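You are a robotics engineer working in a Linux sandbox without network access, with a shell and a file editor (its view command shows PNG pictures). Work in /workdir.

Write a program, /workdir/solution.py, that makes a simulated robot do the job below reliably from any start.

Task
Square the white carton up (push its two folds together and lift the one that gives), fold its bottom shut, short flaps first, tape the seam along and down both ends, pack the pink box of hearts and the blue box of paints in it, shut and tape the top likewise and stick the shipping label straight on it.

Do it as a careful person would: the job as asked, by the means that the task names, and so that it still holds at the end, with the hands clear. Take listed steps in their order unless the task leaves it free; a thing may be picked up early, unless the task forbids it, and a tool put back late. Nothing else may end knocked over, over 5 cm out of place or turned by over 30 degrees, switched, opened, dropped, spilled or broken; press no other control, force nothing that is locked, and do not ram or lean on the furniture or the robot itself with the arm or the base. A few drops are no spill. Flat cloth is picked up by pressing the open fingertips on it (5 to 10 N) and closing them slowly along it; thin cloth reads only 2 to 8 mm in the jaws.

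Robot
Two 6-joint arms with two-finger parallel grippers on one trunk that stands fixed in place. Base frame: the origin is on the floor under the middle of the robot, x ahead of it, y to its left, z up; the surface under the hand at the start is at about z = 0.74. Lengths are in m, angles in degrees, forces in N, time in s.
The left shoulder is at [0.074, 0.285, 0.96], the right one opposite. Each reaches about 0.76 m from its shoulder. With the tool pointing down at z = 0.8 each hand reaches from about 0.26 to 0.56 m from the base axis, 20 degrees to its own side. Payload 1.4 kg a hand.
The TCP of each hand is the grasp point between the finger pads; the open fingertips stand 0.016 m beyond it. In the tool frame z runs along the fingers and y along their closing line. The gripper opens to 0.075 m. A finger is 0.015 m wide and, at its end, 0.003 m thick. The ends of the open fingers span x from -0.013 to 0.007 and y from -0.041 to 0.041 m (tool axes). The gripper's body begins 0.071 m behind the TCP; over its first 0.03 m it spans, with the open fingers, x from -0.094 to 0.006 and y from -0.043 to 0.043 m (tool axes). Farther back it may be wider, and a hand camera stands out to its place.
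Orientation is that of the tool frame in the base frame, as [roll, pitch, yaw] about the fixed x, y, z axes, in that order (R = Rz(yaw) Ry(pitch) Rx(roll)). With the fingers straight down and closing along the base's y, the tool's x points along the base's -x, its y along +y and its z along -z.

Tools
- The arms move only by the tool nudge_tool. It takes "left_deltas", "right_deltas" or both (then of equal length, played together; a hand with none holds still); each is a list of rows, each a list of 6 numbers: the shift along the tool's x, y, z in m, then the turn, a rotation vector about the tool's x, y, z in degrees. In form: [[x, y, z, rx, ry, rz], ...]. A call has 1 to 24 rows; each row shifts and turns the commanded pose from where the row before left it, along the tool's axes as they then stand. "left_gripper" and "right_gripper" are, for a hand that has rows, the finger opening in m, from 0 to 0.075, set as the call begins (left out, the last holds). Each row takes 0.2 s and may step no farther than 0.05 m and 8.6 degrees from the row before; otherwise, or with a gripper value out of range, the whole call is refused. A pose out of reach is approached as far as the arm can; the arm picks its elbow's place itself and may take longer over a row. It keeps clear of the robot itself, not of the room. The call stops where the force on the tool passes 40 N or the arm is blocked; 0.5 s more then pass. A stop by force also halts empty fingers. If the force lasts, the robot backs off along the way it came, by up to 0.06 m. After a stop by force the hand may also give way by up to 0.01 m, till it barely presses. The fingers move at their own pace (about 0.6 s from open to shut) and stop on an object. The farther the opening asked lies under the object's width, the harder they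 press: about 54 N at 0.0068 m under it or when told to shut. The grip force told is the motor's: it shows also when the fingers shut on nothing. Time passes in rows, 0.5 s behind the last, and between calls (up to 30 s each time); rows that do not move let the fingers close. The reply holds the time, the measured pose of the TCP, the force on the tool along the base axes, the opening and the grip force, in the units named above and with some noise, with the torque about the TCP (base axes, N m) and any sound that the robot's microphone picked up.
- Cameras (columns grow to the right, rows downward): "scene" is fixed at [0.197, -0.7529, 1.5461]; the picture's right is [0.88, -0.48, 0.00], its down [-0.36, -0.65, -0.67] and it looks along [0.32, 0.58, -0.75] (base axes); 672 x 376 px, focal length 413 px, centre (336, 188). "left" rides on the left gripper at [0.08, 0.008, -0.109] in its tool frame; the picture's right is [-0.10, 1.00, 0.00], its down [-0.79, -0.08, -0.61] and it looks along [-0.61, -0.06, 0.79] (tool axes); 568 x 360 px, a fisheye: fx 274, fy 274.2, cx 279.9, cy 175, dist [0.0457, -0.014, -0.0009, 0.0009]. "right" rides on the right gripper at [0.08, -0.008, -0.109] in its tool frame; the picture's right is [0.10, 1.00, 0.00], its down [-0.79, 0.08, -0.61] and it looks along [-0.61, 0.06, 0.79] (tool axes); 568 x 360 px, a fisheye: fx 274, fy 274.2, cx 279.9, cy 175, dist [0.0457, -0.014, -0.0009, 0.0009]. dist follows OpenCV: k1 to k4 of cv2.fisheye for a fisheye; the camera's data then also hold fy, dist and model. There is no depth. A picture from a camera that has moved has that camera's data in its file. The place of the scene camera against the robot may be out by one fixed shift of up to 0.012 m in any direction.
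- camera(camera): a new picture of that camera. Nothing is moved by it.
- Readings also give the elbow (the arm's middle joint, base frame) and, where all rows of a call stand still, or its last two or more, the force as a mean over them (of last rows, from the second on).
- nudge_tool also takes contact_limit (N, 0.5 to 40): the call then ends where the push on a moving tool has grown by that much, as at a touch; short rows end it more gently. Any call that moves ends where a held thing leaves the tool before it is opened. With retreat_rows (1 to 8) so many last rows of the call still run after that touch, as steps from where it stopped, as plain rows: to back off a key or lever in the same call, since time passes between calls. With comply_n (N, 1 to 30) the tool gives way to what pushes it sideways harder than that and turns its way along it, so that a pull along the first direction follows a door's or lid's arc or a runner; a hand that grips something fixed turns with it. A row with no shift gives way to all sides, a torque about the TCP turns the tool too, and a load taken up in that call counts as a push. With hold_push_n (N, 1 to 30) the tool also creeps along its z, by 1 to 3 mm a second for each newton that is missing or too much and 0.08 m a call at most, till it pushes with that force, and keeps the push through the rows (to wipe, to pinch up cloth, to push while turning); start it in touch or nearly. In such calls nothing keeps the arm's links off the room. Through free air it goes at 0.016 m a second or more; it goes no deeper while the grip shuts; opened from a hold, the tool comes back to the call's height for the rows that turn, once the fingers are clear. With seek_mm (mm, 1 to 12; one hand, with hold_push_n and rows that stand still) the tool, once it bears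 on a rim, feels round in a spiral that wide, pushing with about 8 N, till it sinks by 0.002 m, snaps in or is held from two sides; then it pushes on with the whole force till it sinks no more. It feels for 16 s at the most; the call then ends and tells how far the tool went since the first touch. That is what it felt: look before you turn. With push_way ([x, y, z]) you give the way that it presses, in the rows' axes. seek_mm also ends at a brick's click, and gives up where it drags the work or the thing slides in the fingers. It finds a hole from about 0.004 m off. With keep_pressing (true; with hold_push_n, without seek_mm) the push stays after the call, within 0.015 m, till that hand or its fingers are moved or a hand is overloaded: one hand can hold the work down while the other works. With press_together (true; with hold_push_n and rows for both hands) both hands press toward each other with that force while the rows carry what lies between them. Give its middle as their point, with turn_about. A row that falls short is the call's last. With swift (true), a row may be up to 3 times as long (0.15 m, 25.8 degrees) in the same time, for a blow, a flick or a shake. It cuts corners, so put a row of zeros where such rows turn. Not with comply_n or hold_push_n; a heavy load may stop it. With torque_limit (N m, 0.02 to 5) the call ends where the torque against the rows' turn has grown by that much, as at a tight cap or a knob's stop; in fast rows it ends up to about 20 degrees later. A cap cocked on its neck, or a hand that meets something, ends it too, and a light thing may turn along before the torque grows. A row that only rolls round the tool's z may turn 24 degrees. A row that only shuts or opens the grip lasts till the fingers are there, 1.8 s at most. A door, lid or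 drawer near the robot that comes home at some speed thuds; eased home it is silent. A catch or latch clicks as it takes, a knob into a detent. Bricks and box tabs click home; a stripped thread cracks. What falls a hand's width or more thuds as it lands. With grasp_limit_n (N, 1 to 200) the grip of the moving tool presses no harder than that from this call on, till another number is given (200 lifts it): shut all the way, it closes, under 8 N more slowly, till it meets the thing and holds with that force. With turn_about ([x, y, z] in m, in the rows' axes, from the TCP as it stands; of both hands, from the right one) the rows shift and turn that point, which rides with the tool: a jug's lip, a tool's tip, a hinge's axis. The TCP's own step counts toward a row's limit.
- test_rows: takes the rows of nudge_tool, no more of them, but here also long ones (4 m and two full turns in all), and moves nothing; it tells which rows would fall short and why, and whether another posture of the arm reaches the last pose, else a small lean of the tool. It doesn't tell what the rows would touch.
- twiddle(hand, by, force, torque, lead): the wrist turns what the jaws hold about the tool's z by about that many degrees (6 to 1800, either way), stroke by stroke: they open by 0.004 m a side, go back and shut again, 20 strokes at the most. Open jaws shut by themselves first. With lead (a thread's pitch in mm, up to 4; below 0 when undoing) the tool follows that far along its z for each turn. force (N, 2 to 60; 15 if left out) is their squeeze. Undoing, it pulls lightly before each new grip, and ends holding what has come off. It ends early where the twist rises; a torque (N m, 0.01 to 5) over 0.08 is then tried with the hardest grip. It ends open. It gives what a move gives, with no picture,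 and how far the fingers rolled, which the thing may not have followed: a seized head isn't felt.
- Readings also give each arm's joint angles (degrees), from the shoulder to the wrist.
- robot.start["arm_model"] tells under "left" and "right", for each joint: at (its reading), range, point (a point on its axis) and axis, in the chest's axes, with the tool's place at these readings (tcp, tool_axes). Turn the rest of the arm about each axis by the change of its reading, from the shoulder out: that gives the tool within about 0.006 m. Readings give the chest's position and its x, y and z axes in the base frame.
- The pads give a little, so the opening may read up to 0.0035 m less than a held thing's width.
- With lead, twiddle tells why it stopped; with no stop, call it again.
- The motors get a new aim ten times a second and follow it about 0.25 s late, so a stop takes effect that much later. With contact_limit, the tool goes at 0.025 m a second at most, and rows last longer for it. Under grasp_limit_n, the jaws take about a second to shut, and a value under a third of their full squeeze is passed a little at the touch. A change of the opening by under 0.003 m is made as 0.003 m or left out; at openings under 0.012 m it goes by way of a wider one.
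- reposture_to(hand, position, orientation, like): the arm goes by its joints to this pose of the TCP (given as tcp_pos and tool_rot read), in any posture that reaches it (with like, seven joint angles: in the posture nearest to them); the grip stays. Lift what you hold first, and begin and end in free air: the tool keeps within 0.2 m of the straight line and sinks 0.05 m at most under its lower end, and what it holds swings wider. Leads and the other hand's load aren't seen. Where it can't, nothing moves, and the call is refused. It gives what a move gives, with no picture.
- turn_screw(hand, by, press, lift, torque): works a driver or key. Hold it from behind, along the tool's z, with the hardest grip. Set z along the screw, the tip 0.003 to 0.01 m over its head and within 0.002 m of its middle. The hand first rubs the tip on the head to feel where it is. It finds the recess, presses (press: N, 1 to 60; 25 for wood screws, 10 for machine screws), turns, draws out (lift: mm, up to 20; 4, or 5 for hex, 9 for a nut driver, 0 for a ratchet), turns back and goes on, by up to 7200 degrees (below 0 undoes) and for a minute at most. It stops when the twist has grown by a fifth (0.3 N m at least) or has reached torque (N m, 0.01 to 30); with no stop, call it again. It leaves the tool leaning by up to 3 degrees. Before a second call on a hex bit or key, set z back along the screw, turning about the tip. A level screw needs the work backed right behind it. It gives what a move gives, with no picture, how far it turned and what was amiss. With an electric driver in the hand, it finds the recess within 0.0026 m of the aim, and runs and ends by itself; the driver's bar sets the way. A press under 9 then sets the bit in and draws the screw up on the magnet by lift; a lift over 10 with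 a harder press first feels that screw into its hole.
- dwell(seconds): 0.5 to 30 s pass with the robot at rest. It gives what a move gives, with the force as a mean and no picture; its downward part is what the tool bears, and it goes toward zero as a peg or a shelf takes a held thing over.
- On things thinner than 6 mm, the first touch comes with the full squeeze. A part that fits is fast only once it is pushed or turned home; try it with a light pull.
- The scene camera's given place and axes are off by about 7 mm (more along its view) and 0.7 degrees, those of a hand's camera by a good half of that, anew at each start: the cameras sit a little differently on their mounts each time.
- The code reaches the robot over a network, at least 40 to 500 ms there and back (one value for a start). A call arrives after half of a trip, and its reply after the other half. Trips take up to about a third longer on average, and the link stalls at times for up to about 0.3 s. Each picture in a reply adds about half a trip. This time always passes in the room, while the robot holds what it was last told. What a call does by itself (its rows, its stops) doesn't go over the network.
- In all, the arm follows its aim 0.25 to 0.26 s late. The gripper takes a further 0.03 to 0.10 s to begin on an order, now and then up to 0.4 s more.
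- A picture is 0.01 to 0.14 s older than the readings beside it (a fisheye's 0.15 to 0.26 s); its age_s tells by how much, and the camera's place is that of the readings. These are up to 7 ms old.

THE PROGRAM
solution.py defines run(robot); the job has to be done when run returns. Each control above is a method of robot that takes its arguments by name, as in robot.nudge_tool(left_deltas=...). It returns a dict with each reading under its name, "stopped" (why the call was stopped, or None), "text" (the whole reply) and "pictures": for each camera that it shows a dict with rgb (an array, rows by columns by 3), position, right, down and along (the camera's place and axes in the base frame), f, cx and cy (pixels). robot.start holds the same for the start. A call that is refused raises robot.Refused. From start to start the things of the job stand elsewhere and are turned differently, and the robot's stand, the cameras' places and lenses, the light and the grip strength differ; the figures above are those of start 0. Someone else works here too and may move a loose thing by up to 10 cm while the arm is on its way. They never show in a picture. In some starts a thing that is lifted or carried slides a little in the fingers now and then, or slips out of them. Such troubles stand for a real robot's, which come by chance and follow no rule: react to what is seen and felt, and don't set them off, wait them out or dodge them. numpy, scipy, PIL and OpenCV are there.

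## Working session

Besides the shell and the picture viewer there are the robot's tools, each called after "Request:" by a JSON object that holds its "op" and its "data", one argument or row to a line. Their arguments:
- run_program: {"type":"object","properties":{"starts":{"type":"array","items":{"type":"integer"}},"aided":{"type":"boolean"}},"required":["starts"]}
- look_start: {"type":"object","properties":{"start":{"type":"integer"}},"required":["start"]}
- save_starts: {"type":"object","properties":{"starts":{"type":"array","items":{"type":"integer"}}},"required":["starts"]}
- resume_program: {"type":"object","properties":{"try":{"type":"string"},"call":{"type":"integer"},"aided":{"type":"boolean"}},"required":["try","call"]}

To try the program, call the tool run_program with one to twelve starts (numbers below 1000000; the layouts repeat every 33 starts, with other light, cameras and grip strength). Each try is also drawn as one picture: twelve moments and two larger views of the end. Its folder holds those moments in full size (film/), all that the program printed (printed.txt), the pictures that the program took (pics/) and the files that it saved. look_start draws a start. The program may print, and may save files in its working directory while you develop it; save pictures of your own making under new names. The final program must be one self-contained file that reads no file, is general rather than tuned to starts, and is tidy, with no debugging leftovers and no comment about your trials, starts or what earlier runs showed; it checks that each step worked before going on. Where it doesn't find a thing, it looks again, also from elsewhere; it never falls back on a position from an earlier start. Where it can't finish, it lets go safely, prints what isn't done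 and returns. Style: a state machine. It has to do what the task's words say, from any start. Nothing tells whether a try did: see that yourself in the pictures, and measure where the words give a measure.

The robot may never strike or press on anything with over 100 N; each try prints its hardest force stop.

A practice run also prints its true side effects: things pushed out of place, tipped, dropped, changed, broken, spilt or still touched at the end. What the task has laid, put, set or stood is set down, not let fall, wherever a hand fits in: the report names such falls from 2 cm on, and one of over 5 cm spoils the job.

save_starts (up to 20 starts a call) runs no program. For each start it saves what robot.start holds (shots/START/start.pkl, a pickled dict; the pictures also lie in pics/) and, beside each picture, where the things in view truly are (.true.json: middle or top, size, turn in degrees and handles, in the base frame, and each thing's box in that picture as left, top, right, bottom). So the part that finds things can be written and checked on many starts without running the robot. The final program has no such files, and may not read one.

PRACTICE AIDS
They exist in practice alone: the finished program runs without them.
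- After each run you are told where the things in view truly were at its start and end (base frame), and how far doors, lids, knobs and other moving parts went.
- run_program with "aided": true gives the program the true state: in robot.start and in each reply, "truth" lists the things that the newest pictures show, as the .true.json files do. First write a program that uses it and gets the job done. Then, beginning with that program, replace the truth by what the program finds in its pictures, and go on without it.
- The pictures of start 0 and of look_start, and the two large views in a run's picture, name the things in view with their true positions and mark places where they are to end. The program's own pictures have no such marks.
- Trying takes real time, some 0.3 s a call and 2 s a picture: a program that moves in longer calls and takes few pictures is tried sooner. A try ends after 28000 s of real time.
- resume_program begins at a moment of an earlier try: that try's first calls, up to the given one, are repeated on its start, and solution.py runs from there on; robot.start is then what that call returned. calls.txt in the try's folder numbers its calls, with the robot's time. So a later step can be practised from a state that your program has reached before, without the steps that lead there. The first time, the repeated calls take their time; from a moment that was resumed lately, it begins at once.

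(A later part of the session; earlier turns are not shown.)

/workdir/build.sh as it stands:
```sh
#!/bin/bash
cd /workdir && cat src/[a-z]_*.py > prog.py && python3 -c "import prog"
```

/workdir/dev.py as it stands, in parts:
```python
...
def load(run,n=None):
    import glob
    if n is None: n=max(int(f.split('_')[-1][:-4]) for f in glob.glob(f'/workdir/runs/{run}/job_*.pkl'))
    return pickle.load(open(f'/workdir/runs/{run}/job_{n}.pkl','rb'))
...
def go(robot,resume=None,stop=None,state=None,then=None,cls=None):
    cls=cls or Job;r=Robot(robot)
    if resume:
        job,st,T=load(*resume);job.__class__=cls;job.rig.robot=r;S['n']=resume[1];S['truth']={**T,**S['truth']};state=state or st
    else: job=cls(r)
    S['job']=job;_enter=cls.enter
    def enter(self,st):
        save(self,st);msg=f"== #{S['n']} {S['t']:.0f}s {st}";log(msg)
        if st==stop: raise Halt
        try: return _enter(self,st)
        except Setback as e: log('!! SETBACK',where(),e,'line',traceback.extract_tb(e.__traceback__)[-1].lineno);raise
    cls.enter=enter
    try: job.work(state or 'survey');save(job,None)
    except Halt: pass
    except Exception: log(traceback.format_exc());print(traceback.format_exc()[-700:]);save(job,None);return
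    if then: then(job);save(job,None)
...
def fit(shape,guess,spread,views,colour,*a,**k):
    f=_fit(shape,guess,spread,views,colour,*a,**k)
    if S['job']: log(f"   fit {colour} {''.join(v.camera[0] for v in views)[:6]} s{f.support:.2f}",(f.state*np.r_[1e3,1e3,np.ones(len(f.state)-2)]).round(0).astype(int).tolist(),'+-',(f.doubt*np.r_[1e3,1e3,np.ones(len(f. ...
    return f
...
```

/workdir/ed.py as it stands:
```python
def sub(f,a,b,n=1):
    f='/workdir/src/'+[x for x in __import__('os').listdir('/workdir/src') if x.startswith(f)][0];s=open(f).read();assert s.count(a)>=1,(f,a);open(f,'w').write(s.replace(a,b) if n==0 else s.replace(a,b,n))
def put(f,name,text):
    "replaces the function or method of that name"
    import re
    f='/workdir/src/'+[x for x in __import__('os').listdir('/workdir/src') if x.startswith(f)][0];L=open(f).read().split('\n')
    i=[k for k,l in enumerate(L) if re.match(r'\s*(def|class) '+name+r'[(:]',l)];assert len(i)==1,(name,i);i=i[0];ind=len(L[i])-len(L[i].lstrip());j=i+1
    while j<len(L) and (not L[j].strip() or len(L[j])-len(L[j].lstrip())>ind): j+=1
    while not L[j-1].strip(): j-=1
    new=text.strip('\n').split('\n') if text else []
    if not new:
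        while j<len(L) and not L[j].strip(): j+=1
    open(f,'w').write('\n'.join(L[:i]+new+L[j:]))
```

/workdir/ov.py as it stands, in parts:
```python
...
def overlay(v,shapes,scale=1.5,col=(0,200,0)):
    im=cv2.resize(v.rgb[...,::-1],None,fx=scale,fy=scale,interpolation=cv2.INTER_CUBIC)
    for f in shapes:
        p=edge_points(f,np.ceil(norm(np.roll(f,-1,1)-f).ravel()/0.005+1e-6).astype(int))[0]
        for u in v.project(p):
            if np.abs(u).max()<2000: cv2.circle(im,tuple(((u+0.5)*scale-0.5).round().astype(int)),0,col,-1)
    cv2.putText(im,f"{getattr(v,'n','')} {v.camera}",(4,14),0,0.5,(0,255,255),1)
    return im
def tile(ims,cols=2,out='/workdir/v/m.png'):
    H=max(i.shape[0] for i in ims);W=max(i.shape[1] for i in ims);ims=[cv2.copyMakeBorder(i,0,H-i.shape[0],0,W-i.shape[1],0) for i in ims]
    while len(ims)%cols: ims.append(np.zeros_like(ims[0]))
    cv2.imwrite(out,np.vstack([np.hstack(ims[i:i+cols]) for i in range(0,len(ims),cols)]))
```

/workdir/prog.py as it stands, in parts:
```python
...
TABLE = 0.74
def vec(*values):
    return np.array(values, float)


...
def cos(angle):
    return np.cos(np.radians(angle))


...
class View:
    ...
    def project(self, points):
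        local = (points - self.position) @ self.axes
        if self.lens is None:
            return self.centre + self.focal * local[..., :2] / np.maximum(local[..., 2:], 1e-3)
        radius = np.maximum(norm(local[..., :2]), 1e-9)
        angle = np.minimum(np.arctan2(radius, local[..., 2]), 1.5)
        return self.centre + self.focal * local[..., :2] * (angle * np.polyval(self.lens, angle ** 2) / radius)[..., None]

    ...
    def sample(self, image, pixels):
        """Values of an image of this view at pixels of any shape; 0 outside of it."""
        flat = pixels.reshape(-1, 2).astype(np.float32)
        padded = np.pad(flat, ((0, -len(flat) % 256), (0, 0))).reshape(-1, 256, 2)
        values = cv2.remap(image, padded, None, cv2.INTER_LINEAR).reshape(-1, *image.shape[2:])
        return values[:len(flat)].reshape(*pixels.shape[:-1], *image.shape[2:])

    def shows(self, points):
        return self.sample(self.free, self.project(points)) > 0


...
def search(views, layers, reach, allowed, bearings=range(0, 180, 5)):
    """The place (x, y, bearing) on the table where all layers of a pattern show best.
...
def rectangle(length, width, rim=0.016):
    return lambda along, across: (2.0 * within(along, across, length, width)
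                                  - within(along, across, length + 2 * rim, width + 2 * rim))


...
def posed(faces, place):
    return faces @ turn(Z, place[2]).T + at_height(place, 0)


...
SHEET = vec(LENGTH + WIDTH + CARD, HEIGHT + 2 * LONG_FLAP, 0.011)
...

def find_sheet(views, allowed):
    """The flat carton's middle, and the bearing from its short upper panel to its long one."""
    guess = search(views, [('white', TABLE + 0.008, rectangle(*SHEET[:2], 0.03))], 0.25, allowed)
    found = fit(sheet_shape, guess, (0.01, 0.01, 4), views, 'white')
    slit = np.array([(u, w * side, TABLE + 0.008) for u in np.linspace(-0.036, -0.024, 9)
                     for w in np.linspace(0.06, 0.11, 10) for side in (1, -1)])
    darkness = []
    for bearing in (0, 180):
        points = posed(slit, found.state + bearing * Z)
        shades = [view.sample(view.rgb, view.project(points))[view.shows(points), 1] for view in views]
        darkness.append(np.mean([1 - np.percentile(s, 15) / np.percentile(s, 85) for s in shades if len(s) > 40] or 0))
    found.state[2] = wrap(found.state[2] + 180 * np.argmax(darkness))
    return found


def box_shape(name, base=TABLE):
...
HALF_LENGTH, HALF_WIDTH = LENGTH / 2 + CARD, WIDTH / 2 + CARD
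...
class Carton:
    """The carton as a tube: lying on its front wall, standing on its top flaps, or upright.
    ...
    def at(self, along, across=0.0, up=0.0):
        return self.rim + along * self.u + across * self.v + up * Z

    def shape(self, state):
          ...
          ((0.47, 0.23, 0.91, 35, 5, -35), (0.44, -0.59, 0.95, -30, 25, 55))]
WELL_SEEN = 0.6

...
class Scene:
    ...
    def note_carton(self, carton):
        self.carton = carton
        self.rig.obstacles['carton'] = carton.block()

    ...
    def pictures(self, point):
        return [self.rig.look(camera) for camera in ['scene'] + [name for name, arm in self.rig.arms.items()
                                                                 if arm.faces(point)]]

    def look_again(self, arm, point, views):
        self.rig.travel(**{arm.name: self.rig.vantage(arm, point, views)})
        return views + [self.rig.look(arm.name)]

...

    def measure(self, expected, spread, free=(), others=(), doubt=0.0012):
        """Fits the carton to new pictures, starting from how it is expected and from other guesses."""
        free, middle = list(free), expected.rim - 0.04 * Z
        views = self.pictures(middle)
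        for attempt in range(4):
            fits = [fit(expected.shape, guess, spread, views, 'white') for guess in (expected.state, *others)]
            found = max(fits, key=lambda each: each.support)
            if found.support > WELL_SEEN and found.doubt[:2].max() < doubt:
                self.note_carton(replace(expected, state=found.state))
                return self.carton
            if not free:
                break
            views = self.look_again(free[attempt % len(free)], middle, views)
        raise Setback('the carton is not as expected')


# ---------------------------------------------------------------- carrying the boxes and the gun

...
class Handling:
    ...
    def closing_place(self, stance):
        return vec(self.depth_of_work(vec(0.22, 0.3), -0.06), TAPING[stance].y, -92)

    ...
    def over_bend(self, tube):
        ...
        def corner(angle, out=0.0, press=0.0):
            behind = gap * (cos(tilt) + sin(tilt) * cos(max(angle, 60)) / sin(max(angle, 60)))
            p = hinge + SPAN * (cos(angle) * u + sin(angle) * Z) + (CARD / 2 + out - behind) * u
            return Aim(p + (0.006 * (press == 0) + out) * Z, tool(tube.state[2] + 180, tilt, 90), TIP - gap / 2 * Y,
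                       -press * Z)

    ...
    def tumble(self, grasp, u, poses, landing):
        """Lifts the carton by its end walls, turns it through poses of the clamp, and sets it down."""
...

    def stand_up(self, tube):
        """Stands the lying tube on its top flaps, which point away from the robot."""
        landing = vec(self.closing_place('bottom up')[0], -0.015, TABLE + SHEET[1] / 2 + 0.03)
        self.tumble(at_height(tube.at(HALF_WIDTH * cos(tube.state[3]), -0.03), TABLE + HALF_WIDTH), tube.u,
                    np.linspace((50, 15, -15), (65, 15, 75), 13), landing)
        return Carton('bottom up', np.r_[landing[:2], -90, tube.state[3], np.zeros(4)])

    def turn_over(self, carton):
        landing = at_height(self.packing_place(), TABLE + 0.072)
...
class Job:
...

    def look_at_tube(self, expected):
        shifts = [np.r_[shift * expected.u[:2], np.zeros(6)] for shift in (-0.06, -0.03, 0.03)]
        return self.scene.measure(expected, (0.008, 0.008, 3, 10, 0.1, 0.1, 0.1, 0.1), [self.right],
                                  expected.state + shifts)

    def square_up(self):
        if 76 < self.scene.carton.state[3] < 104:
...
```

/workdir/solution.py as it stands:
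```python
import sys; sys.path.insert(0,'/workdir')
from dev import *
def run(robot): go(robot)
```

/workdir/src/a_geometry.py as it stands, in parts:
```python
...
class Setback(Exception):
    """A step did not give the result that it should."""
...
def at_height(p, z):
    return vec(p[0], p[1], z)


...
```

```bash
cd /workdir && sed -i 's/print(traceback.format_exc()\[-700:\])/print(traceback.format_exc()[-120:])/' dev.py; W=170 ./lg 22 100 | cut -c1-170 | tail -52
```

```text
#55 95s pick/go:1320 l e[5 0 2] 1d F[0 0 0] R2 g75 BW=178 |514 -29 742 y-112 t0
#56 97s shift/pick:1343 l e[5 0 2] 1d F[0 0 0] R2 g48 BW=178 |514 -29 742 y-112 t0
#57 99s pick/go:1320 l e[0 0 0] 0d F[0 0 0] R3 g48 BW=178 |514 -29 742 y-112 t0
#59 109s shift/put:1361 l e[-4 1 -1] 1d F[0 0 1] R0 g48 BW=178 |514 -29 742 y-112 t0
#60 111s let_go/go:1320 l e[-3 1 -2] 0d F[0 0 1] R1 g48 BW=178 |514 -29 742 y-112 t0
#61 112s let_go/go:1320 l e[2 0 0] 0d F[0 0 1] R2 g48 BW=178 |514 -29 742 y-112 t0
#62 113s let_go/go:1320 l e[-1 1 3] 0d F[0 0 0] R4 g48 BW=178 |514 -29 742 y-112 t0
#63 114s let_go/go:1320 l e[0 1 1] 0d F[0 0 0] R3 g48 BW=178 |514 -29 742 y-112 t0
#64 115s put/let_go:1358 l e[1 0 1] 0d F[0 0 0] R3 g75 BW=178 |514 -29 742 y-112 t0
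#65 117s put/go:1320 l e[3 0 2] 0d F[0 0 0] R1 g75 BW=178 |514 -29 742 y-112 t0
   fit blue sl s1.00 [464, 358, 108] +- [0.5, 0.7, 0.8]
== #67 117s clear_work_place
== #67 117s place_sheet
#68 123s place_sheet/slide_sheet:1575 l e[0 -2 4] 1d F[0 0 -1] R6 g0 r e[0 -2 1] 0d F[0 0 0] R4 g0 BW=178
   fit white slr s0.61 [490, -107, 67] +- [0.5, 0.7, 0.2]
#72 125s place_sheet/slide_sheet:1579 l e[-3 2 -2] 1d F[1 -1 0] R2 g0 r e[-3 0 -3] 1d F[0 0 1] R2 g0 BW=178 |514 -29 742 y-112 t0
#73 126s place_sheet/slide_sheet:1580 l e[-4 3 5] 1d F[1 -1 -9] R10 g0 r e[-3 -1 0] 1d F[1 0 -7] R12 g0 BW=178 |514 -29 742 y-112 t0
#74 129s place_sheet/slide_sheet:1581 l e[5 0 5] 2d F[-3 0 -8] R9 g0 r e[8 -2 2] 2d F[-1 2 -8] R9 g0 BW=178 |436 4 742 y-91 t0
#75 130s place_sheet/slide_sheet:1581 l e[4 1 5] 1d F[-3 0 -7] R8 g0 r e[6 -2 0] 1d F[-2 2 -6] R13 g0 BW=178 |435 4 742 y-91 t0
#76 131s place_sheet/slide_sheet:1581 l e[4 1 5] 1d F[-3 0 -7] R12 g0 r e[5 -1 1] 1d F[-3 2 -7] R10 g0 BW=178 |435 4 742 y-91 t0
#77 133s place_sheet/slide_sheet:1583 l e[3 -1 2] 1d F[0 0 -1] R1 g0 r e[3 2 2] 1d F[0 0 -1] R1 g0 BW=178 |422 11 742 y-89 t0
   fit white slr s0.79 [430, -67, 91] +- [0.5, 0.5, 0.2]
== #80 133s place_sheet
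== #80 133s open_sheet
#81 138s open_sheet/lift_fold:1607 l e[-3 1 -3] 0d F[0 0 0] R1 g0 r e[-4 0 -4] 0d F[0 0 1] R3 g60 BW=178 |422 11 742 y-89 t0
   fit white slr s0.64 [431, -59, 93] +- [0.6, 0.9, 0.3]
#85 140s open_sheet/lift_fold:1607 l e[-3 0 -4] 1d F[0 0 1] R3 g0 r e[2 0 0] 0d F[0 0 0] R4 g60 BW=178 |422 11 742 y-89 t0
   fit white slr s0.58 [430, -54, 91] +- [0.5, 0.9, 0.3]
#89 144s find/look_again:1236 l e[-2 2 -2] 1d F[0 0 0] R3 g0 BW=178 |422 11 742 y-89 t0
   fit white slrl s0.70 [431, -71, 90] +- [0.4, 0.6, 0.2]
#91 147s open_sheet/lift_fold:1607 l e[-2 1 -2] 1d F[0 0 0] R1 g0 r e[-3 1 -3] 1d F[0 0 2] R3 g60 BW=178
   fit white slr s0.63 [431, -59, 93] +- [0.6, 0.9, 0.3]
!! SETBACK  the flat carton does not keep still line 1611
Traceback (most recent call last):
  File "/workdir/dev.py", line 88, in go
    try: job.work(state or 'survey');save(job,None)
         ~~~~~~~~^^^^^^^^^^^^^^^^^^^
  File "/workdir/prog.py", line 2013, in work
    state = self.enter(state)
  File "/workdir/dev.py", line 85, in enter
    try: return _enter(self,st)
                ~~~~~~^^^^^^^^^
  File "/workdir/prog.py", line 2009, in enter
    return getattr(self, state)()
           ~~~~~~~~~~~~~~~~~~~~^^
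  File "/workdir/prog.py", line 1929, in open_sheet
    self.look_at_tube(self.handling.lift_fold(22))
                      ~~~~~~~~~~~~~~~~~~~~~~~^^^^
  File "/workdir/prog.py", line 1611, in lift_fold
    raise Setback('the flat carton does not keep still')
prog.Setback: the flat carton does not keep still
```

```bash
cd /workdir && cat > e1.py <<'E'
from ed import *
put('e','find_sheet','''
def find_sheet(views, allowed):
    """The flat carton's middle, and the bearing from its short upper panel to its long one."""
    slit = np.array([(u, w * side, TABLE + 0.01) for u in np.linspace(-0.036, -0.024, 9)
                     for w in np.linspace(0.06, 0.11, 10) for side in (1, -1)])

    def slit_darkness(found):
        points = posed(slit, found.state)
        shades = [view.sample(view.rgb, view.project(points))[view.shows(points), 1] for view in views]
        return np.mean([1 - np.percentile(s, 15) / np.percentile(s, 85) for s in shades if len(s) > 40] or 0)

    guess = search(views, [('white', TABLE + 0.01, rectangle(*SHEET[:2], 0.03))], 0.25, allowed)
    return max((fit(sheet_shape, guess - flip * Z, (0.01, 0.01, 4), views, 'white') for flip in (0, 180)),
               key=slit_darkness)
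''')
E
python3 e1.py && ./build.sh; cat > solution.py <<'E'
import sys; sys.path.insert(0,'/workdir')
from dev import *
def run(robot): go(robot,resume=('065_start9',80))
E
```

```text
(no output)
```

Request:
{"op": "resume_program", "data": {
  "try": "065_start9",
  "call": 80,
  "aided": true
}}

```text
start 9: the program ran to its end; ended at 216 s after 56 calls; force stops 0; side effects: none; picture: runs/066_start9/film.png
truly, at the start (base frame, m): pink box of hearts middle [0.503, 0.27, 0.76], turned 41.0 degrees; white carton inside top [0.473, -0.012, 0.813], turned -112.0 degrees; blue box of paints middle [0.37, 0.251, 0.757], turned -12.0 degrees; shipping label middle [0.655, 0.244, 0.815], turned -65.0 degrees; white carton back bottom flap middle [0.381, -0.126, 0.751], turned to 0.0 degrees (shut 90.0, open 0.0); white carton right bottom flap middle [0.374, -0.155, 0.744], turned to -0.0 degrees (shut 90.0, open 0.0); white carton front bottom flap middle [0.434, 0.004, 0.742], turned to 0.0 degrees (shut 90.0, open 0.0); white carton left bottom flap middle [0.449, 0.03, 0.748], turned to 0.0 degrees (shut 90.0, open 0.0); white carton back wall middle [0.461, -0.158, 0.751], turned to 178.0 degrees (shut 90.0, open 0.0); white carton right wall middle [0.45, -0.187, 0.744], turned to 2.0 degrees (shut 90.0, open 0.0); white carton left wall middle [0.526, -0.001, 0.748], turned to 2.0 degrees (shut 90.0, open 0.0); white carton back top flap middle [0.541, -0.191, 0.751], turned to 0.0 degrees (shut 90.0, open 0.0); white carton right top flap middle [0.526, -0.217, 0.744], turned to -0.0 degrees (shut 90.0, open 0.0); white carton front top flap middle [0.594, -0.061, 0.742], turned to 0.0 degrees (shut 90.0, open 0.0); white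 carton left top flap middle [0.602, -0.032, 0.748], turned to 0.0 degrees (shut 90.0, open 0.0); label feeder middle [0.685, 0.258, 0.777], turned -65.0 degrees
truly, at the end (base frame, m): white carton middle [0.42, 0.024, 0.742], turned -91.0 degrees; pink box of hearts middle [0.348, 0.41, 0.76], turned 19.0 degrees; white carton inside top [0.375, 0.025, 0.813], turned -91.0 degrees; blue box of paints middle [0.449, 0.362, 0.757], turned -161.0 degrees; shipping label middle [0.655, 0.244, 0.815], turned -65.0 degrees; white carton back wall middle [0.419, -0.1, 0.809], turned to 152.9 degrees (shut 90.0, open 0.0); white carton left wall middle [0.42, 0.063, 0.777], turned to 27.1 degrees (shut 90.0, open 0.0); white carton back top flap middle [0.505, -0.101, 0.809], turned to 0.0 degrees (shut 90.0, open 0.0); white carton left bottom flap middle [0.338, 0.064, 0.777], turned to 0.0 degrees (shut 90.0, open 0.0); white carton left top flap middle [0.503, 0.062, 0.777], turned to 0.0 degrees (shut 90.0, open 0.0); white carton back bottom flap middle [0.332, -0.099, 0.809], turned to 0.0 degrees (shut 90.0, open 0.0); white carton right wall middle [0.418, -0.139, 0.774], turned to 27.1 degrees (shut 90.0, open 0.0); white carton right top flap middle [0.501, -0.14, 0.774], turned to -0.0 degrees (shut 90.0, open 0.0); white carton front bottom flap middle [0.334, 0.025, 0.742], turned to 0.1 degrees (shut 90.0, open 0.0); white carton front top flap middle [0.506, 0.023, 0.742], turned to 0.4 degrees (shut 90.0, open 0.0); label feeder middle [0.685, 0.258, 0.777], turned -65.0 degrees
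truly, parts that move: white carton back bottom flap turns from 90 (shut) to 0 (open) degrees: 0 at the start, 0 to 0 on the way, 0 at the end; white carton right bottom flap turns from 90 (shut) to 0 (open) degrees: -0 at the start, -0 to -0 on the way, 0 at the end; white carton front bottom flap turns from 90 (shut) to 0 (open) degrees: 0 at the start, 0 to 0.1 on the way, 0.1 at the end; white carton left bottom flap turns from 90 (shut) to 0 (open) degrees: 0 at the start, 0 to 0 on the way, 0 at the end; white carton back wall turns from 90 (shut) to 0 (open) degrees: 178 at the start, 104.6 to 178 on the way, 152.9 at the end; white carton right wall turns from 90 (shut) to 0 (open) degrees: 2 at the start, 2 to 75.4 on the way, 27.1 at the end; white carton left wall turns from 90 (shut) to 0 (open) degrees: 2 at the start, 2 to 75.4 on the way, 27.1 at the end; white carton back top flap turns from 90 (shut) to 0 (open) degrees: 0 at the start, 0 to 0 on the way, 0 at the end
", line 1279, in measure
    raise Setback('the carton is not as expected')
prog.Setback: the carton is not as expected
```

```bash
cd /workdir && W=175 ./lg 80 400 | sed 's/^\(#[0-9]*\) [0-9]*s [a-z_]*\//\1 /' | head -120
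```

```text
#81 lift_fold:1607 l e[-2 1 -1] 0d F[0 0 0] R2 g0 r e[-4 0 -4] 1d F[0 0 2] R4 g60 BW=178
   fit white slr s0.61 [430, -54, 90] +- [0.6, 1.0, 0.3]
   fit white slr s0.89 [430, -61, -90] +- [0.5, 0.8, 0.3]
#85 lift_fold:1607 l e[-2 0 -2] 0d F[0 0 0] R4 g0 r e[-3 0 -3] 1d F[0 0 1] R3 g60 BW=178 |422 11 742 y-89 t0
   fit white slr s0.58 [431, -58, 93] +- [0.6, 0.9, 0.3]
   fit white slr s0.92 [430, -59, -89] +- [0.5, 0.8, 0.3]
#89 set_down:1593 l e[-4 0 -2] 1d F[0 0 1] R1 g0 r e[-6 -1 -4] 1d F[0 0 2] R1 g60 BW=178 |422 11 742 y-89 t0
#90 set_down:1593 l e[2 0 -1] 0d F[0 0 0] R2 g0 r e[5 0 5] 1d F[0 0 -1] R2 g60 BW=178 |422 11 742 y-89 t0
#91 set_down:1594 l e[-1 0 1] 0d F[0 0 0] R1 g0 r e[-6 0 -3] 1d F[0 0 1] R4 g60 BW=178 |422 11 742 y-89 t0
#92 set_down:1595 l e[-1 0 -1] 0d F[0 1 -2] R5 g0 r e[-4 0 -1] 1d F[0 0 -3] R3 g60 BW=178 |422 11 742 y-89 t0
#93 lift_fold:1613 r e[0 0 0] 0d F[0 0 0] R2 g60 BW=178 |422 11 742 y-89 t0
#94 lift_fold:1614 l e[0 0 0] 0d F[0 0 -3] R2 g0 r e[0 7 0] 1d F[0 1 1] R1 g60 BW=178 |421 21 742 y-89 t0
#95 lift_fold:1615 l e[-1 0 0] 0d F[0 -4 -2] R5 g0 r e[0 10 0] 1d F[0 7 -1] R8 g60 BW=178 |421 23 742 y-89 t0
#96 lift_fold:1615 l e[0 2 0] 0d F[0 -5 -3] R6 g0 r e[0 12 0] 0d F[0 8 0] R9 g60 BW=178 |422 25 742 y-89 t0
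#97 lift_fold:1620 l e[0 2 0] 0d F[0 -8 -3] R10 g0 r e[3 0 -2] 0d F[0 10 1] R10 g60 BW=178 |421 25 743 y-89 t1
#98 lift_fold:1620 l e[-1 2 -1] 0d F[0 -13 -3] R15 g0 r e[-1 0 -3] 0d F[-1 14 1] R13 g60 BW=178 |422 25 744 y-89 t1
#99 lift_fold:1620 l e[-1 3 -1] 1d F[0 -17 -3] R18 g0 r e[3 0 1] 1d F[0 18 0] R17 g60 BW=171 |422 25 742 y-89 t0
#100 lift_fold:1620 l e[-1 3 -1] 1d F[1 -18 -3] R20 g0 r e[3 0 0] 1d F[-1 18 -1] R18 g60 BW=167 |422 25 742 y-89 t0
#101 lift_fold:1620 l e[-1 2 -1] 1d F[1 -16 -3] R16 g0 r e[1 1 -2] 1d F[-1 16 -3] R16 g60 BW=161 |422 25 742 y-89 t0
#102 lift_fold:1620 l e[0 1 0] 0d F[1 -10 -3] R10 g0 r e[3 2 -2] 0d F[0 11 -5] R12 g60 BW=151 |422 25 742 y-89 t0
#103 lift_fold:1620 l e[0 1 0] 0d F[1 -5 -3] R6 g0 r e[2 -1 -6] 1d F[-1 7 -4] R8 g60 BW=139 |422 25 742 y-89 t0
#104 lift_fold:1620 l e[0 1 0] 0d F[0 -2 -3] R4 g0 r e[1 -3 -7] 2d F[-1 4 -3] R6 g60 BW=123 |422 25 742 y-90 t0
#105 lift_fold:1620 l e[1 1 0] 0d F[0 -2 -3] R3 g0 r e[0 -4 -7] 1d F[0 3 -3] R7 g60 BW=105 |422 24 743 y-90 t1
#106 lift_fold:1623 l e[0 1 0] 0d F[0 0 0] R1 g0 r e[-4 -2 -5] 1d F[0 0 1] R3 g60 BW=153 |420 24 742 y-91 t0
#107 lift_fold:1625 l e[-1 1 -1] 0d F[0 0 0] R1 g0 BW=153 |420 24 742 y-91 t0
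   fit white slr s0.88 [430, 25, -92, 29, 0, 0, 0, 0] +- [0.7, 0.9, 0.2, 0.2]
   fit white slr s0.87 [431, 25, -92, 29, 0, 0, 0, 0] +- [0.7, 0.9, 0.2, 0.2]
   fit white slr s0.87 [431, 25, -92, 29, 0, 0, 0, 0] +- [0.7, 0.9, 0.2, 0.2]
   fit white slr s0.46 [427, -26, -92, 35, 0, 0, 0, 0] +- [0.7, 1.1, 0.4, 0.2]
== #110 168s square_up
#111 over_bend:1640 l e[-1 0 0] 1d F[1 0 0] R4 g0 r e[2 -2 -2] 0d F[0 0 0] R4 g50 BW=153 |420 24 742 y-91 t0
#112 set_down:1593 l e[-1 1 -1] 1d F[1 -1 0] R1 g0 BW=153 |420 24 742 y-91 t0
#113 set_down:1593 l e[-1 1 -3] 0d F[1 -1 0] R4 g0 BW=153 |420 24 742 y-91 t0
#114 set_down:1594 l e[2 0 3] 0d F[1 -1 0] R4 g0 BW=153 |420 24 742 y-91 t0
#115 set_down:1595 l e[-1 1 -1] 0d F[0 -1 -3] R3 g0 BW=153 |420 24 742 y-91 t0
#116 over_bend:1642 r e[-4 -1 -4] 1d F[0 0 1] R1 g50 BW=153 |420 24 742 y-91 t0
#117 over_bend:1644 r e[3 1 1] 0d F[0 0 0] R2 g50 BW=153 |420 24 742 y-91 t0
#118 over_bend:1644 r e[3 1 2] 1d F[0 0 0] R4 g50 BW=153 |420 24 742 y-91 t0
#119 over_bend:1644 r e[-2 0 2] 0d F[0 0 0] R5 g50 BW=153 |420 24 742 y-91 t0
#120 over_bend:1645 r e[-7 -8 -14] 3d F[0 0 0] R2 g50 BW=153 |420 24 742 y-91 t0
#121 over_bend:1646 l e[-1 1 0] 0d F[0 -1 0] R5 g0 BW=153 |420 24 742 y-91 t0
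#122 over_bend:1649 r e[-2 -4 -8] 1d F[0 0 0] R5 g50 BW=153 |420 24 742 y-91 t0
#123 over_bend:1649 r e[-1 -3 -5] 1d F[0 0 0] R6 g50 BW=153 |420 24 742 y-91 t0
#124 over_bend:1649 r e[-1 -2 -3] 1d F[0 0 0] R5 g50 BW=153 |420 24 742 y-91 t0
#125 over_bend:1650 r e[3 -1 -3] 0d F[0 0 0] R2 g50 BW=153 |420 24 742 y-91 t0
   fit white slr s0.26 [429, 9, -91, 92, 0, 0, 0, 0] +- [0.6, 1.6, 0.5, 1.1]
   fit white slr s0.16 [430, 86, -90, 88, 0, 0, 0, 0] +- [0.8, 4.0, 0.8, 2.1]
   fit white slr s0.14 [430, 64, -90, 78, 0, 0, 0, 0] +- [0.8, 2.0, 0.7, 1.2]
   fit white slr s0.26 [429, 8, -91, 92, 0, 0, 0, 0] +- [0.6, 1.6, 0.5, 1.1]
#129 look_again:1236 r e[-1 -2 -2] 0d F[0 1 -1] R2 g50 BW=153 |420 24 742 y-91 t0
   fit white slrr s0.22 [428, 9, -92, 101, 0, 0, 0, 0] +- [0.6, 1.5, 0.5, 1.1]
   fit white slrr s0.26 [430, 114, -91, 80, 0, 0, 0, 0] +- [0.8, 0.7, 0.4, 0.4]
   fit white slrr s0.15 [429, 63, -91, 94, 0, 0, 0, 0] +- [0.7, 2.3, 0.7, 1.4]
   fit white slrr s0.24 [428, 8, -92, 66, 0, 0, 0, 0] +- [0.6, 1.5, 0.5, 0.6]
#131 look_again:1236 r e[3 -2 -2] 1d F[0 0 -1] R4 g50 BW=153 |420 24 742 y-91 t0
   fit white slrrr s0.23 [428, 9, -92, 86, 0, 0, 0, 0] +- [0.6, 1.5, 0.5, 0.7]
   fit white slrrr s0.22 [430, 114, -91, 80, 0, 0, 0, 0] +- [0.8, 0.7, 0.4, 0.4]
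   fit white slrrr s0.12 [429, 65, -91, 78, 0, 0, 0, 0] +- [0.7, 1.8, 0.6, 0.9]
   fit white slrrr s0.23 [428, 8, -92, 86, 0, 0, 0, 0] +- [0.6, 1.5, 0.5, 0.7]
#133 look_again:1236 r e[-1 -2 -4] 1d F[0 0 1] R3 g50 BW=153 |420 24 742 y-91 t0
   fit white slrrrr s0.19 [428, 9, -92, 86, 0, 0, 0, 0] +- [0.6, 1.4, 0.4, 0.6]
   fit white slrrrr s0.15 [429, 90, -91, 92, 0, 0, 0, 0] +- [0.7, 1.7, 0.5, 0.9]
   fit white slrrrr s0.12 [429, 64, -91, 93, 0, 0, 0, 0] +- [0.7, 1.8, 0.6, 0.9]
   fit white slrrrr s0.25 [428, 20, -92, 72, 0, 0, 0, 0] +- [0.5, 0.4, 0.3, 0.4]
#135 look_again:1236 r e[2 -2 -1] 1d F[-1 1 0] R4 g50 BW=153 |420 24 742 y-91 t0
!! SETBACK  the carton is not as expected line 1279
Traceback (most recent call last):
  File "/workdir/dev.py", line 88, in go
    try: job.work(state or 'survey');save(job,None)
         ~~~~~~~~^^^^^^^^^^^^^^^^^^^
  File "/workdir/prog.py", line 2013, in work
    state = self.enter(state)
  File "/workdir/dev.py", line 85, in enter
    try: return _enter(self,st)
                ~~~~~~^^^^^^^^^
  File "/workdir/prog.py", line 2009, in enter
    return getattr(self, state)()
           ~~~~~~~~~~~~~~~~~~~~^^
  File "/workdir/prog.py", line 1940, in square_up
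    self.look_at_tube(self.handling.over_bend(self.scene.carton))
    ~~~~~~~~~~~~~~~~~^^^^^^^^^^^^^^^^^^^^^^^^^^^^^^^^^^^^^^^^^^^^
  File "/workdir/prog.py", line 1934, in look_at_tube
    return self.scene.measure(expected, (0.008, 0.008, 3, 10, 0.1, 0.1, 0.1, 0.1), [self.right],
           ~~~~~~~~~~~~~~~~~~^^^^^^^^^^^^^^^^^^^^^^^^^^^^^^^^^^^^^^^^^^^^^^^^^^^^^^^^^^^^^^^^^^^
  File "/workdir/prog.py", line 1279, in measure
    raise Setback('the carton is not as expected')
prog.Setback: the carton is not as expected
```

```bash
cd /workdir && cat > e1.py <<'E'
from ed import *
sub('i',"TIP - gap / 2 * Y,","TIP + gap / 2 * Y,")
put('g','measure','''
    def measure(self, expected, spread, free=(), others=(), doubt=0.0012):
        """Fits the carton to new pictures, starting from how it is expected, then from other guesses."""
        free, middle = list(free), expected.rim - 0.04 * Z
        views = self.pictures(middle)
        for attempt in range(4):
            found = fit(expected.shape, expected.state, spread, views, 'white')
            for guess in others if found.support < PLAINLY_SEEN else ():
                found = max(found, fit(expected.shape, guess, spread, views, 'white'), key=lambda each: each.support)
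            if found.support > WELL_SEEN and found.doubt[:2].max() < doubt:
                self.note_carton(replace(expected, state=found.state))
                return self.carton
            if not free:
                break
            views = self.look_again(free[attempt % len(free)], middle, views)
        raise Setback('the carton is not as expected')
''')
sub('g',"WELL_SEEN = 0.6","WELL_SEEN, PLAINLY_SEEN = 0.6, 0.75")
put('z','look_at_tube','''
    def look_at_tube(self, expected):
        guesses = [np.r_[expected.at(shift)[:2], expected.state[2], angle, expected.flaps]
                   for shift, angle in product((-0.06, -0.03, 0, 0.03), (10, 30, 55, 84))]
        return self.scene.measure(expected, (0.008, 0.008, 3, 10, 0.1, 0.1, 0.1, 0.1), [self.right], guesses)
''')
E
python3 e1.py && ./build.sh; cat > lg <<'E'
#!/bin/bash
# log of the last run (or run $3), from call $1 to call $2
d=${3:-$(ls runs | tail -1)}; awk -v a=${1:-0} -v b=${2:-99999} '/^Traceback/{exit} {if($1 ~ /^#/) n=substr($1,2)+0; if($1=="==") n=substr($2,2)+0; if(n>=a && n<=b && $2!="pic") print}' runs/$d/log.txt | sed 's/^\(#[0-9]*\) [0-9]*s [a-z_<>]*\//\1 /; s/, /,/g' | cut -c1-${W:-175}
E
cat > rs <<'E'
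#!/bin/bash
# ./rs run call [extra go() arguments]
cat > solution.py <<F
import sys; sys.path.insert(0,'/workdir')
from ${M:-dev} import *
def run(robot): go(robot,${1:+resume=('$1',$2),}$3)
F
E
chmod +x rs; ./rs 066_start9 110
```

```text
(no output)
```

Request:
{"op": "resume_program", "data": {
  "try": "066_start9",
  "call": 110,
  "aided": true
}}

```text
start 9: the program ran to its end; ended at 261 s after 46 calls; force stops 0; side effects: none; picture: runs/067_start9/film.png
truly, at the start (base frame, m): pink box of hearts middle [0.503, 0.27, 0.76], turned 41.0 degrees; white carton inside top [0.473, -0.012, 0.813], turned -112.0 degrees; blue box of paints middle [0.37, 0.251, 0.757], turned -12.0 degrees; shipping label middle [0.655, 0.244, 0.815], turned -65.0 degrees; white carton back bottom flap middle [0.381, -0.126, 0.751], turned to 0.0 degrees (shut 90.0, open 0.0); white carton right bottom flap middle [0.374, -0.155, 0.744], turned to -0.0 degrees (shut 90.0, open 0.0); white carton front bottom flap middle [0.434, 0.004, 0.742], turned to 0.0 degrees (shut 90.0, open 0.0); white carton left bottom flap middle [0.449, 0.03, 0.748], turned to 0.0 degrees (shut 90.0, open 0.0); white carton back wall middle [0.461, -0.158, 0.751], turned to 178.0 degrees (shut 90.0, open 0.0); white carton right wall middle [0.45, -0.187, 0.744], turned to 2.0 degrees (shut 90.0, open 0.0); white carton left wall middle [0.526, -0.001, 0.748], turned to 2.0 degrees (shut 90.0, open 0.0); white carton back top flap middle [0.541, -0.191, 0.751], turned to 0.0 degrees (shut 90.0, open 0.0); white carton right top flap middle [0.526, -0.217, 0.744], turned to -0.0 degrees (shut 90.0, open 0.0); white carton front top flap middle [0.594, -0.061, 0.742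], turned to 0.0 degrees (shut 90.0, open 0.0); white carton left top flap middle [0.602, -0.032, 0.748], turned to 0.0 degrees (shut 90.0, open 0.0); label feeder middle [0.685, 0.258, 0.777], turned -65.0 degrees
truly, at the end (base frame, m): white carton middle [0.458, -0.025, 0.885], turned -66.0 degrees; pink box of hearts middle [0.348, 0.41, 0.76], turned 19.0 degrees; blue box of paints middle [0.449, 0.362, 0.757], turned -161.0 degrees; shipping label middle [0.655, 0.244, 0.815], turned -65.0 degrees; white carton front top flap middle [0.38, -0.06, 0.885], turned to 0.3 degrees (shut 90.0, open 0.0); white carton right top flap middle [0.426, -0.154, 0.814], turned to 0.1 degrees (shut 90.0, open 0.0); white carton right wall middle [0.501, -0.121, 0.813], turned to 87.2 degrees (shut 90.0, open 0.0); white carton front bottom flap middle [0.537, 0.01, 0.885], turned to 0.1 degrees (shut 90.0, open 0.0); white carton left top flap middle [0.343, 0.031, 0.813], turned to 0.0 degrees (shut 90.0, open 0.0); white carton left wall middle [0.418, 0.065, 0.813], turned to 87.2 degrees (shut 90.0, open 0.0); white carton back top flap middle [0.382, -0.066, 0.742], turned to 1.1 degrees (shut 90.0, open 0.0); white carton right bottom flap middle [0.577, -0.087, 0.814], turned to 0.0 degrees (shut 90.0, open 0.0); white carton back wall middle [0.461, -0.031, 0.742], turned to 92.8 degrees (shut 90.0, open 0.0); white carton left bottom flap middle [0.493, 0.099, 0.813], turned to 0.0 degrees (shut 90.0, open 0.0); red tape gun middle [0.516, -0.443, 0.769], turned 7.0 degrees
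truly, parts that move: white carton back bottom flap turns from 90 (shut) to 0 (open) degrees: 0 at the start, 0 to 1.2 on the way, 1.2 at the end; white carton right bottom flap turns from 90 (shut) to 0 (open) degrees: -0 at the start, -0 to -0 on the way, 0 at the end; white carton front bottom flap turns from 90 (shut) to 0 (open) degrees: 0 at the start, 0 to 0.1 on the way, 0.1 at the end; white carton left bottom flap turns from 90 (shut) to 0 (open) degrees: 0 at the start, 0 to 0 on the way, 0 at the end; white carton back wall turns from 90 (shut) to 0 (open) degrees: 178 at the start, 45 to 178 on the way, 92.8 at the end; white carton right wall turns from 90 (shut) to 0 (open) degrees: 2 at the start, 2 to 135 on the way, 87.2 at the end; white carton left wall turns from 90 (shut) to 0 (open) degrees: 2 at the start, 2 to 135 on the way, 87.2 at the end; white carton back top flap turns from 90 (shut) to 0 (open) degrees: 0 at the start, 0 to 9.5 on the way, 1.1 at the end
", line 1280, in measure
    raise Setback('the carton is not as expected')
prog.Setback: the carton is not as expected
```

```bash
cd /workdir && ./lg 110 400 | head -120
```

```text
== #110 0s square_up
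#111 over_bend:1641 l e[-1 -1 0] 1d F[1 0 1] R4 g0 r e[1 0 -2] 0d F[0 0 1] R4 g50 BW=153 |420 24 742 y-91 t0
#112 set_down:1594 l e[-2 1 -1] 1d F[1 -1 0] R1 g0 BW=153 |420 24 742 y-91 t0
#113 set_down:1594 l e[0 1 -1] 1d F[1 -1 0] R4 g0 BW=153 |420 24 742 y-91 t0
#114 set_down:1595 l e[5 1 4] 1d F[0 -1 -1] R1 g0 BW=153 |420 24 742 y-91 t0
#115 set_down:1596 l e[2 1 -1] 1d F[0 -1 -3] R5 g0 BW=153 |420 24 742 y-91 t0
#116 over_bend:1643 r e[-4 0 -3] 1d F[0 0 0] R2 g50 BW=156 |420 36 742 y-90 t0
#117 over_bend:1645 r e[2 -15 -2] 3d F[1 5 -1] R5 g50 BW=140 |421 40 742 y-89 t0
#118 over_bend:1645 r e[0 -5 11] 1d F[2 5 -2] R9 g50 BW=107 |421 40 742 y-89 t0
#119 over_bend:1645 r e[-1 19 20] 5d F[1 0 -3] R6 g50 BW=70 |421 40 744 y-89 t1
#120 over_bend:1646 r e[1 18 25] 6d F[1 0 -10] R14 g49 BW=68 |421 40 744 y-89 t1
#121 over_bend:1647 l e[-1 2 -1] 0d F[0 -1 0] R4 g0 BW=68 |421 40 742 y-89 t0
#122 over_bend:1650 r e[4 19 5] 3d F[0 -4 -5] R9 g50 BW=45 |424 7 742 y-90 t0
#123 over_bend:1650 r e[2 7 18] 3d F[1 0 -10] R12 g50 BW=45 |424 7 742 y-90 t0
#124 over_bend:1650 r e[2 2 28] 3d F[2 3 -14] R20 g49 BW=45 |424 7 742 y-90 t0
#125 over_bend:1651 r e[0 2 -1] 1d F[0 0 -1] R3 g50 BW=95 |424 6 742 y-90 t0
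   fit white slr s0.64 [433,1,-90,85,0,0,0,0] +- [0.5,0.5,0.3,0.4]
   fit white slr s0.28 [435,90,-92,21,0,0,0,0] +- [0.7,4.0,0.3,1.3]
   fit white slr s0.24 [434,74,-92,26,0,0,0,0] +- [0.8,3.9,0.3,1.2]
   fit white slr s0.26 [434,76,-92,66,0,0,0,0] +- [0.7,1.1,0.6,0.5]
   fit white slr s0.25 [436,85,-91,86,0,0,0,0] +- [0.7,1.3,0.6,1.1]
   fit white slr s0.14 [434,57,-92,21,0,0,0,0] +- [0.7,3.3,0.4,1.4]
   fit white slr s0.22 [434,57,-92,31,0,0,0,0] +- [0.8,5.2,0.3,1.5]
   fit white slr s0.32 [433,70,-92,68,0,0,0,0] +- [0.7,1.0,0.5,0.4]
   fit white slr s0.28 [434,59,-92,70,0,0,0,0] +- [0.7,2.5,0.6,0.7]
   fit white slr s0.15 [432,0,-92,15,0,0,0,0] +- [0.7,2.4,0.4,1.6]
   fit white slr s0.37 [432,5,-91,46,0,0,0,0] +- [0.7,0.7,0.4,0.3]
   fit white slr s0.45 [431,3,-91,71,0,0,0,0] +- [0.6,0.8,0.4,0.4]
   fit white slr s0.64 [433,1,-90,85,0,0,0,0] +- [0.5,0.5,0.3,0.4]
   fit white slr s0.15 [432,-2,-92,16,0,0,0,0] +- [0.7,2.6,0.4,1.6]
   fit white slr s0.12 [432,-2,-91,36,0,0,0,0] +- [0.8,2.0,0.7,1.5]
   fit white slr s0.37 [431,3,-91,70,0,0,0,0] +- [0.6,0.7,0.4,1.5]
   fit white slr s0.65 [433,1,-90,85,0,0,0,0] +- [0.5,0.5,0.3,0.4]
== #128 197s square_up
== #128 197s stand_up
#130 tumble:1657 r e[-6 -1 -7] 2d F[0 0 1] R2 g0 BW=95 |424 6 742 y-90 t0
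#132 tumble:1657 l e[-3 0 -3] 1d F[1 0 0] R2 g0 BW=95 |424 6 742 y-90 t0
#133 tumble:1658 l e[0 -2 -1] 1d F[0 1 1] R3 g0 r e[1 -1 -3] 0d F[0 0 0] R3 g0 BW=95 |424 6 742 y-90 t0
#134 tumble:1658 l e[-3 0 -2] 1d F[0 1 1] R2 g0 r e[-5 0 -2] 1d F[0 0 0] R2 g0 BW=95 |424 6 742 y-90 t0
#135 tumble:1660 l e[1 1 2] 0d F[0 -3 0] R5 g0 r e[4 -1 1] 0d F[1 5 -1] R6 g0 BW=95 |431 6 742 y-89 t0
#136 tumble:1660 l e[1 1 2] 0d F[0 -7 1] R8 g0 r e[1 -1 0] 0d F[1 8 0] R7 g0 BW=95 |430 6 742 y-90 t0
#137 tumble:1666 l e[0 1 0] 0d F[0 -7 1] R8 g0 r e[4 0 4] 2d F[-3 5 1] R6 g0 BW=95 |393 -6 839 y-88 t44
#138 tumble:1668 l e[0 0 -1] 1d F[0 -6 2] R7 g0 r e[4 0 3] 1d F[-2 6 1] R7 g0 BW=95 |361 -8 862 y-88 t71
#139 tumble:1668 l e[0 1 -3] 1d F[0 -6 2] R8 g0 r e[4 0 2] 2d F[-2 5 1] R7 g0 BW=95 |343 -7 893 y-87 t96
#140 tumble:1668 l e[0 1 -3] 1d F[0 -7 2] R7 g0 r e[3 0 2] 2d F[-2 5 1] R5 g0 BW=96 |340 -5 928 y-87 t120
#141 tumble:1668 l e[0 0 -3] 1d F[0 -6 2] R7 g0 r e[3 1 3] 1d F[-1 5 1] R6 g0 BW=97 |342 -4 930 y-87 t122
#142 tumble:1669 l e[0 0 0] 0d F[0 -6 1] R7 g0 r e[2 0 0] 1d F[-1 6 1] R7 g0 BW=100 |342 0 919 y-88 t122
#143 tumble:1670 l e[2 -1 16] 4d F[0 -7 -2] R9 g0 r e[2 1 14] 3d F[0 7 -2] R9 g0 BW=103 Bt=10 |343 3 908 y-88 t119
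#144 tumble:1671 l e[-1 0 -2] 0d F[0 0 0] R2 g0 r e[1 0 -2] 0d F[-1 -1 0] R3 g0 BW=103 |444 3 909 y-73 t166
#145 tumble:1673 l e[2 1 1] 0d F[0 -1 0] R3 g0 r e[-2 1 -3] 1d F[0 -1 1] R3 g0 BW=93 |458 -25 885 y-66 t180
   fit white slr s0.07 [440,-27,-94,86,-1,-1,0,0] +- [1.1,2.6,0.6,2.6]
#149 look_again:1236 l e[0 2 -1] 0d F[0 0 0] R2 g0 BW=93 |458 -25 885 y-66 t180
   fit white slrl s0.14 [432,-38,-97,96,0,1,-3,0] +- [0.7,1.7,0.4,1.8]
#151 look_again:1236 r e[1 0 1] 1d F[0 0 -1] R3 g0 BW=93 |458 -25 885 y-66 t180
   fit white slrlr s0.25 [425,-52,-68,91,-1,1,-5,1] +- [0.8,0.8,0.6,0.6]
#153 look_again:1236 l e[0 -1 -2] 1d F[-1 0 1] R3 g0 BW=93 |458 -25 885 y-66 t180
   fit white slrlrl s0.23 [429,-41,-74,88,-3,2,-6,5] +- [0.4,0.7,0.4,0.4]
#155 look_again:1236 r e[-1 2 -4] 0d F[-1 -1 2] R4 g0 BW=93 |458 -25 885 y-66 t180
!! SETBACK  the carton is not as expected line 1280
```

```bash
cd /workdir && cat > show.py <<'E'
from ov import *
import sys
def show(run,ns,shape=None,scale=1.1,cols=2):
    V={v.n:v for v in views(run)};tile([overlay(V[n],[shape] if shape is not None else [],scale) for n in ns],cols)
E
python3 - <<'E'
import sys;sys.path.insert(0,'/workdir')
from show import *
job,st,T=load('067_start9',128);c=job.scene.carton
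show('067_start9',[126,127,128],c.shape(c.state))
E
```

```text
(no output)
```

View /workdir/v/m.png

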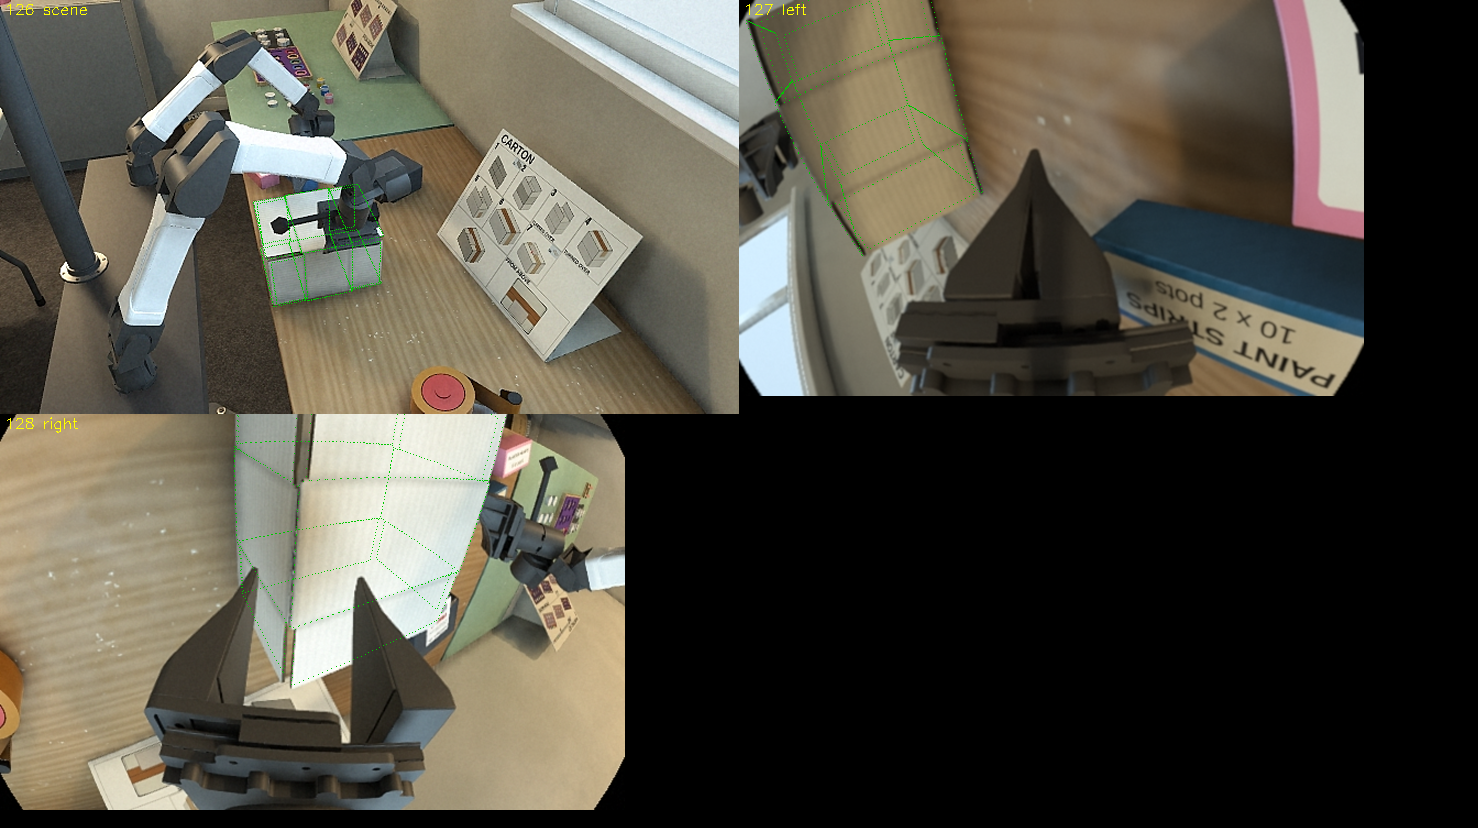

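```bash
cd /workdir && cat > e1.py <<'E'
from ed import *
put('i','stand_up','''
    def stand_up(self, tube):
        """Stands the lying tube on its top flaps, which point away from the robot."""
        landing = vec(self.closing_place('bottom up')[0], -0.015, TABLE + SHEET[1] / 2 + 0.002)
        self.tumble(at_height(tube.at(HALF_WIDTH * cos(tube.state[3]), -0.002), TABLE + HALF_WIDTH), tube.u,
                    np.linspace((50, 15, -15), (65, 15, 61), 13), landing)
        return Carton('bottom up', np.r_[landing[:2], -90, tube.state[3], np.zeros(4)])
''')
sub('g',"WELL_SEEN, PLAINLY_SEEN = 0.6, 0.75","WELL_SEEN, PLAINLY_SEEN = 0.5, 0.62")
E
python3 e1.py && ./build.sh; ./rs 067_start9 128
```

```text
(no output)
```

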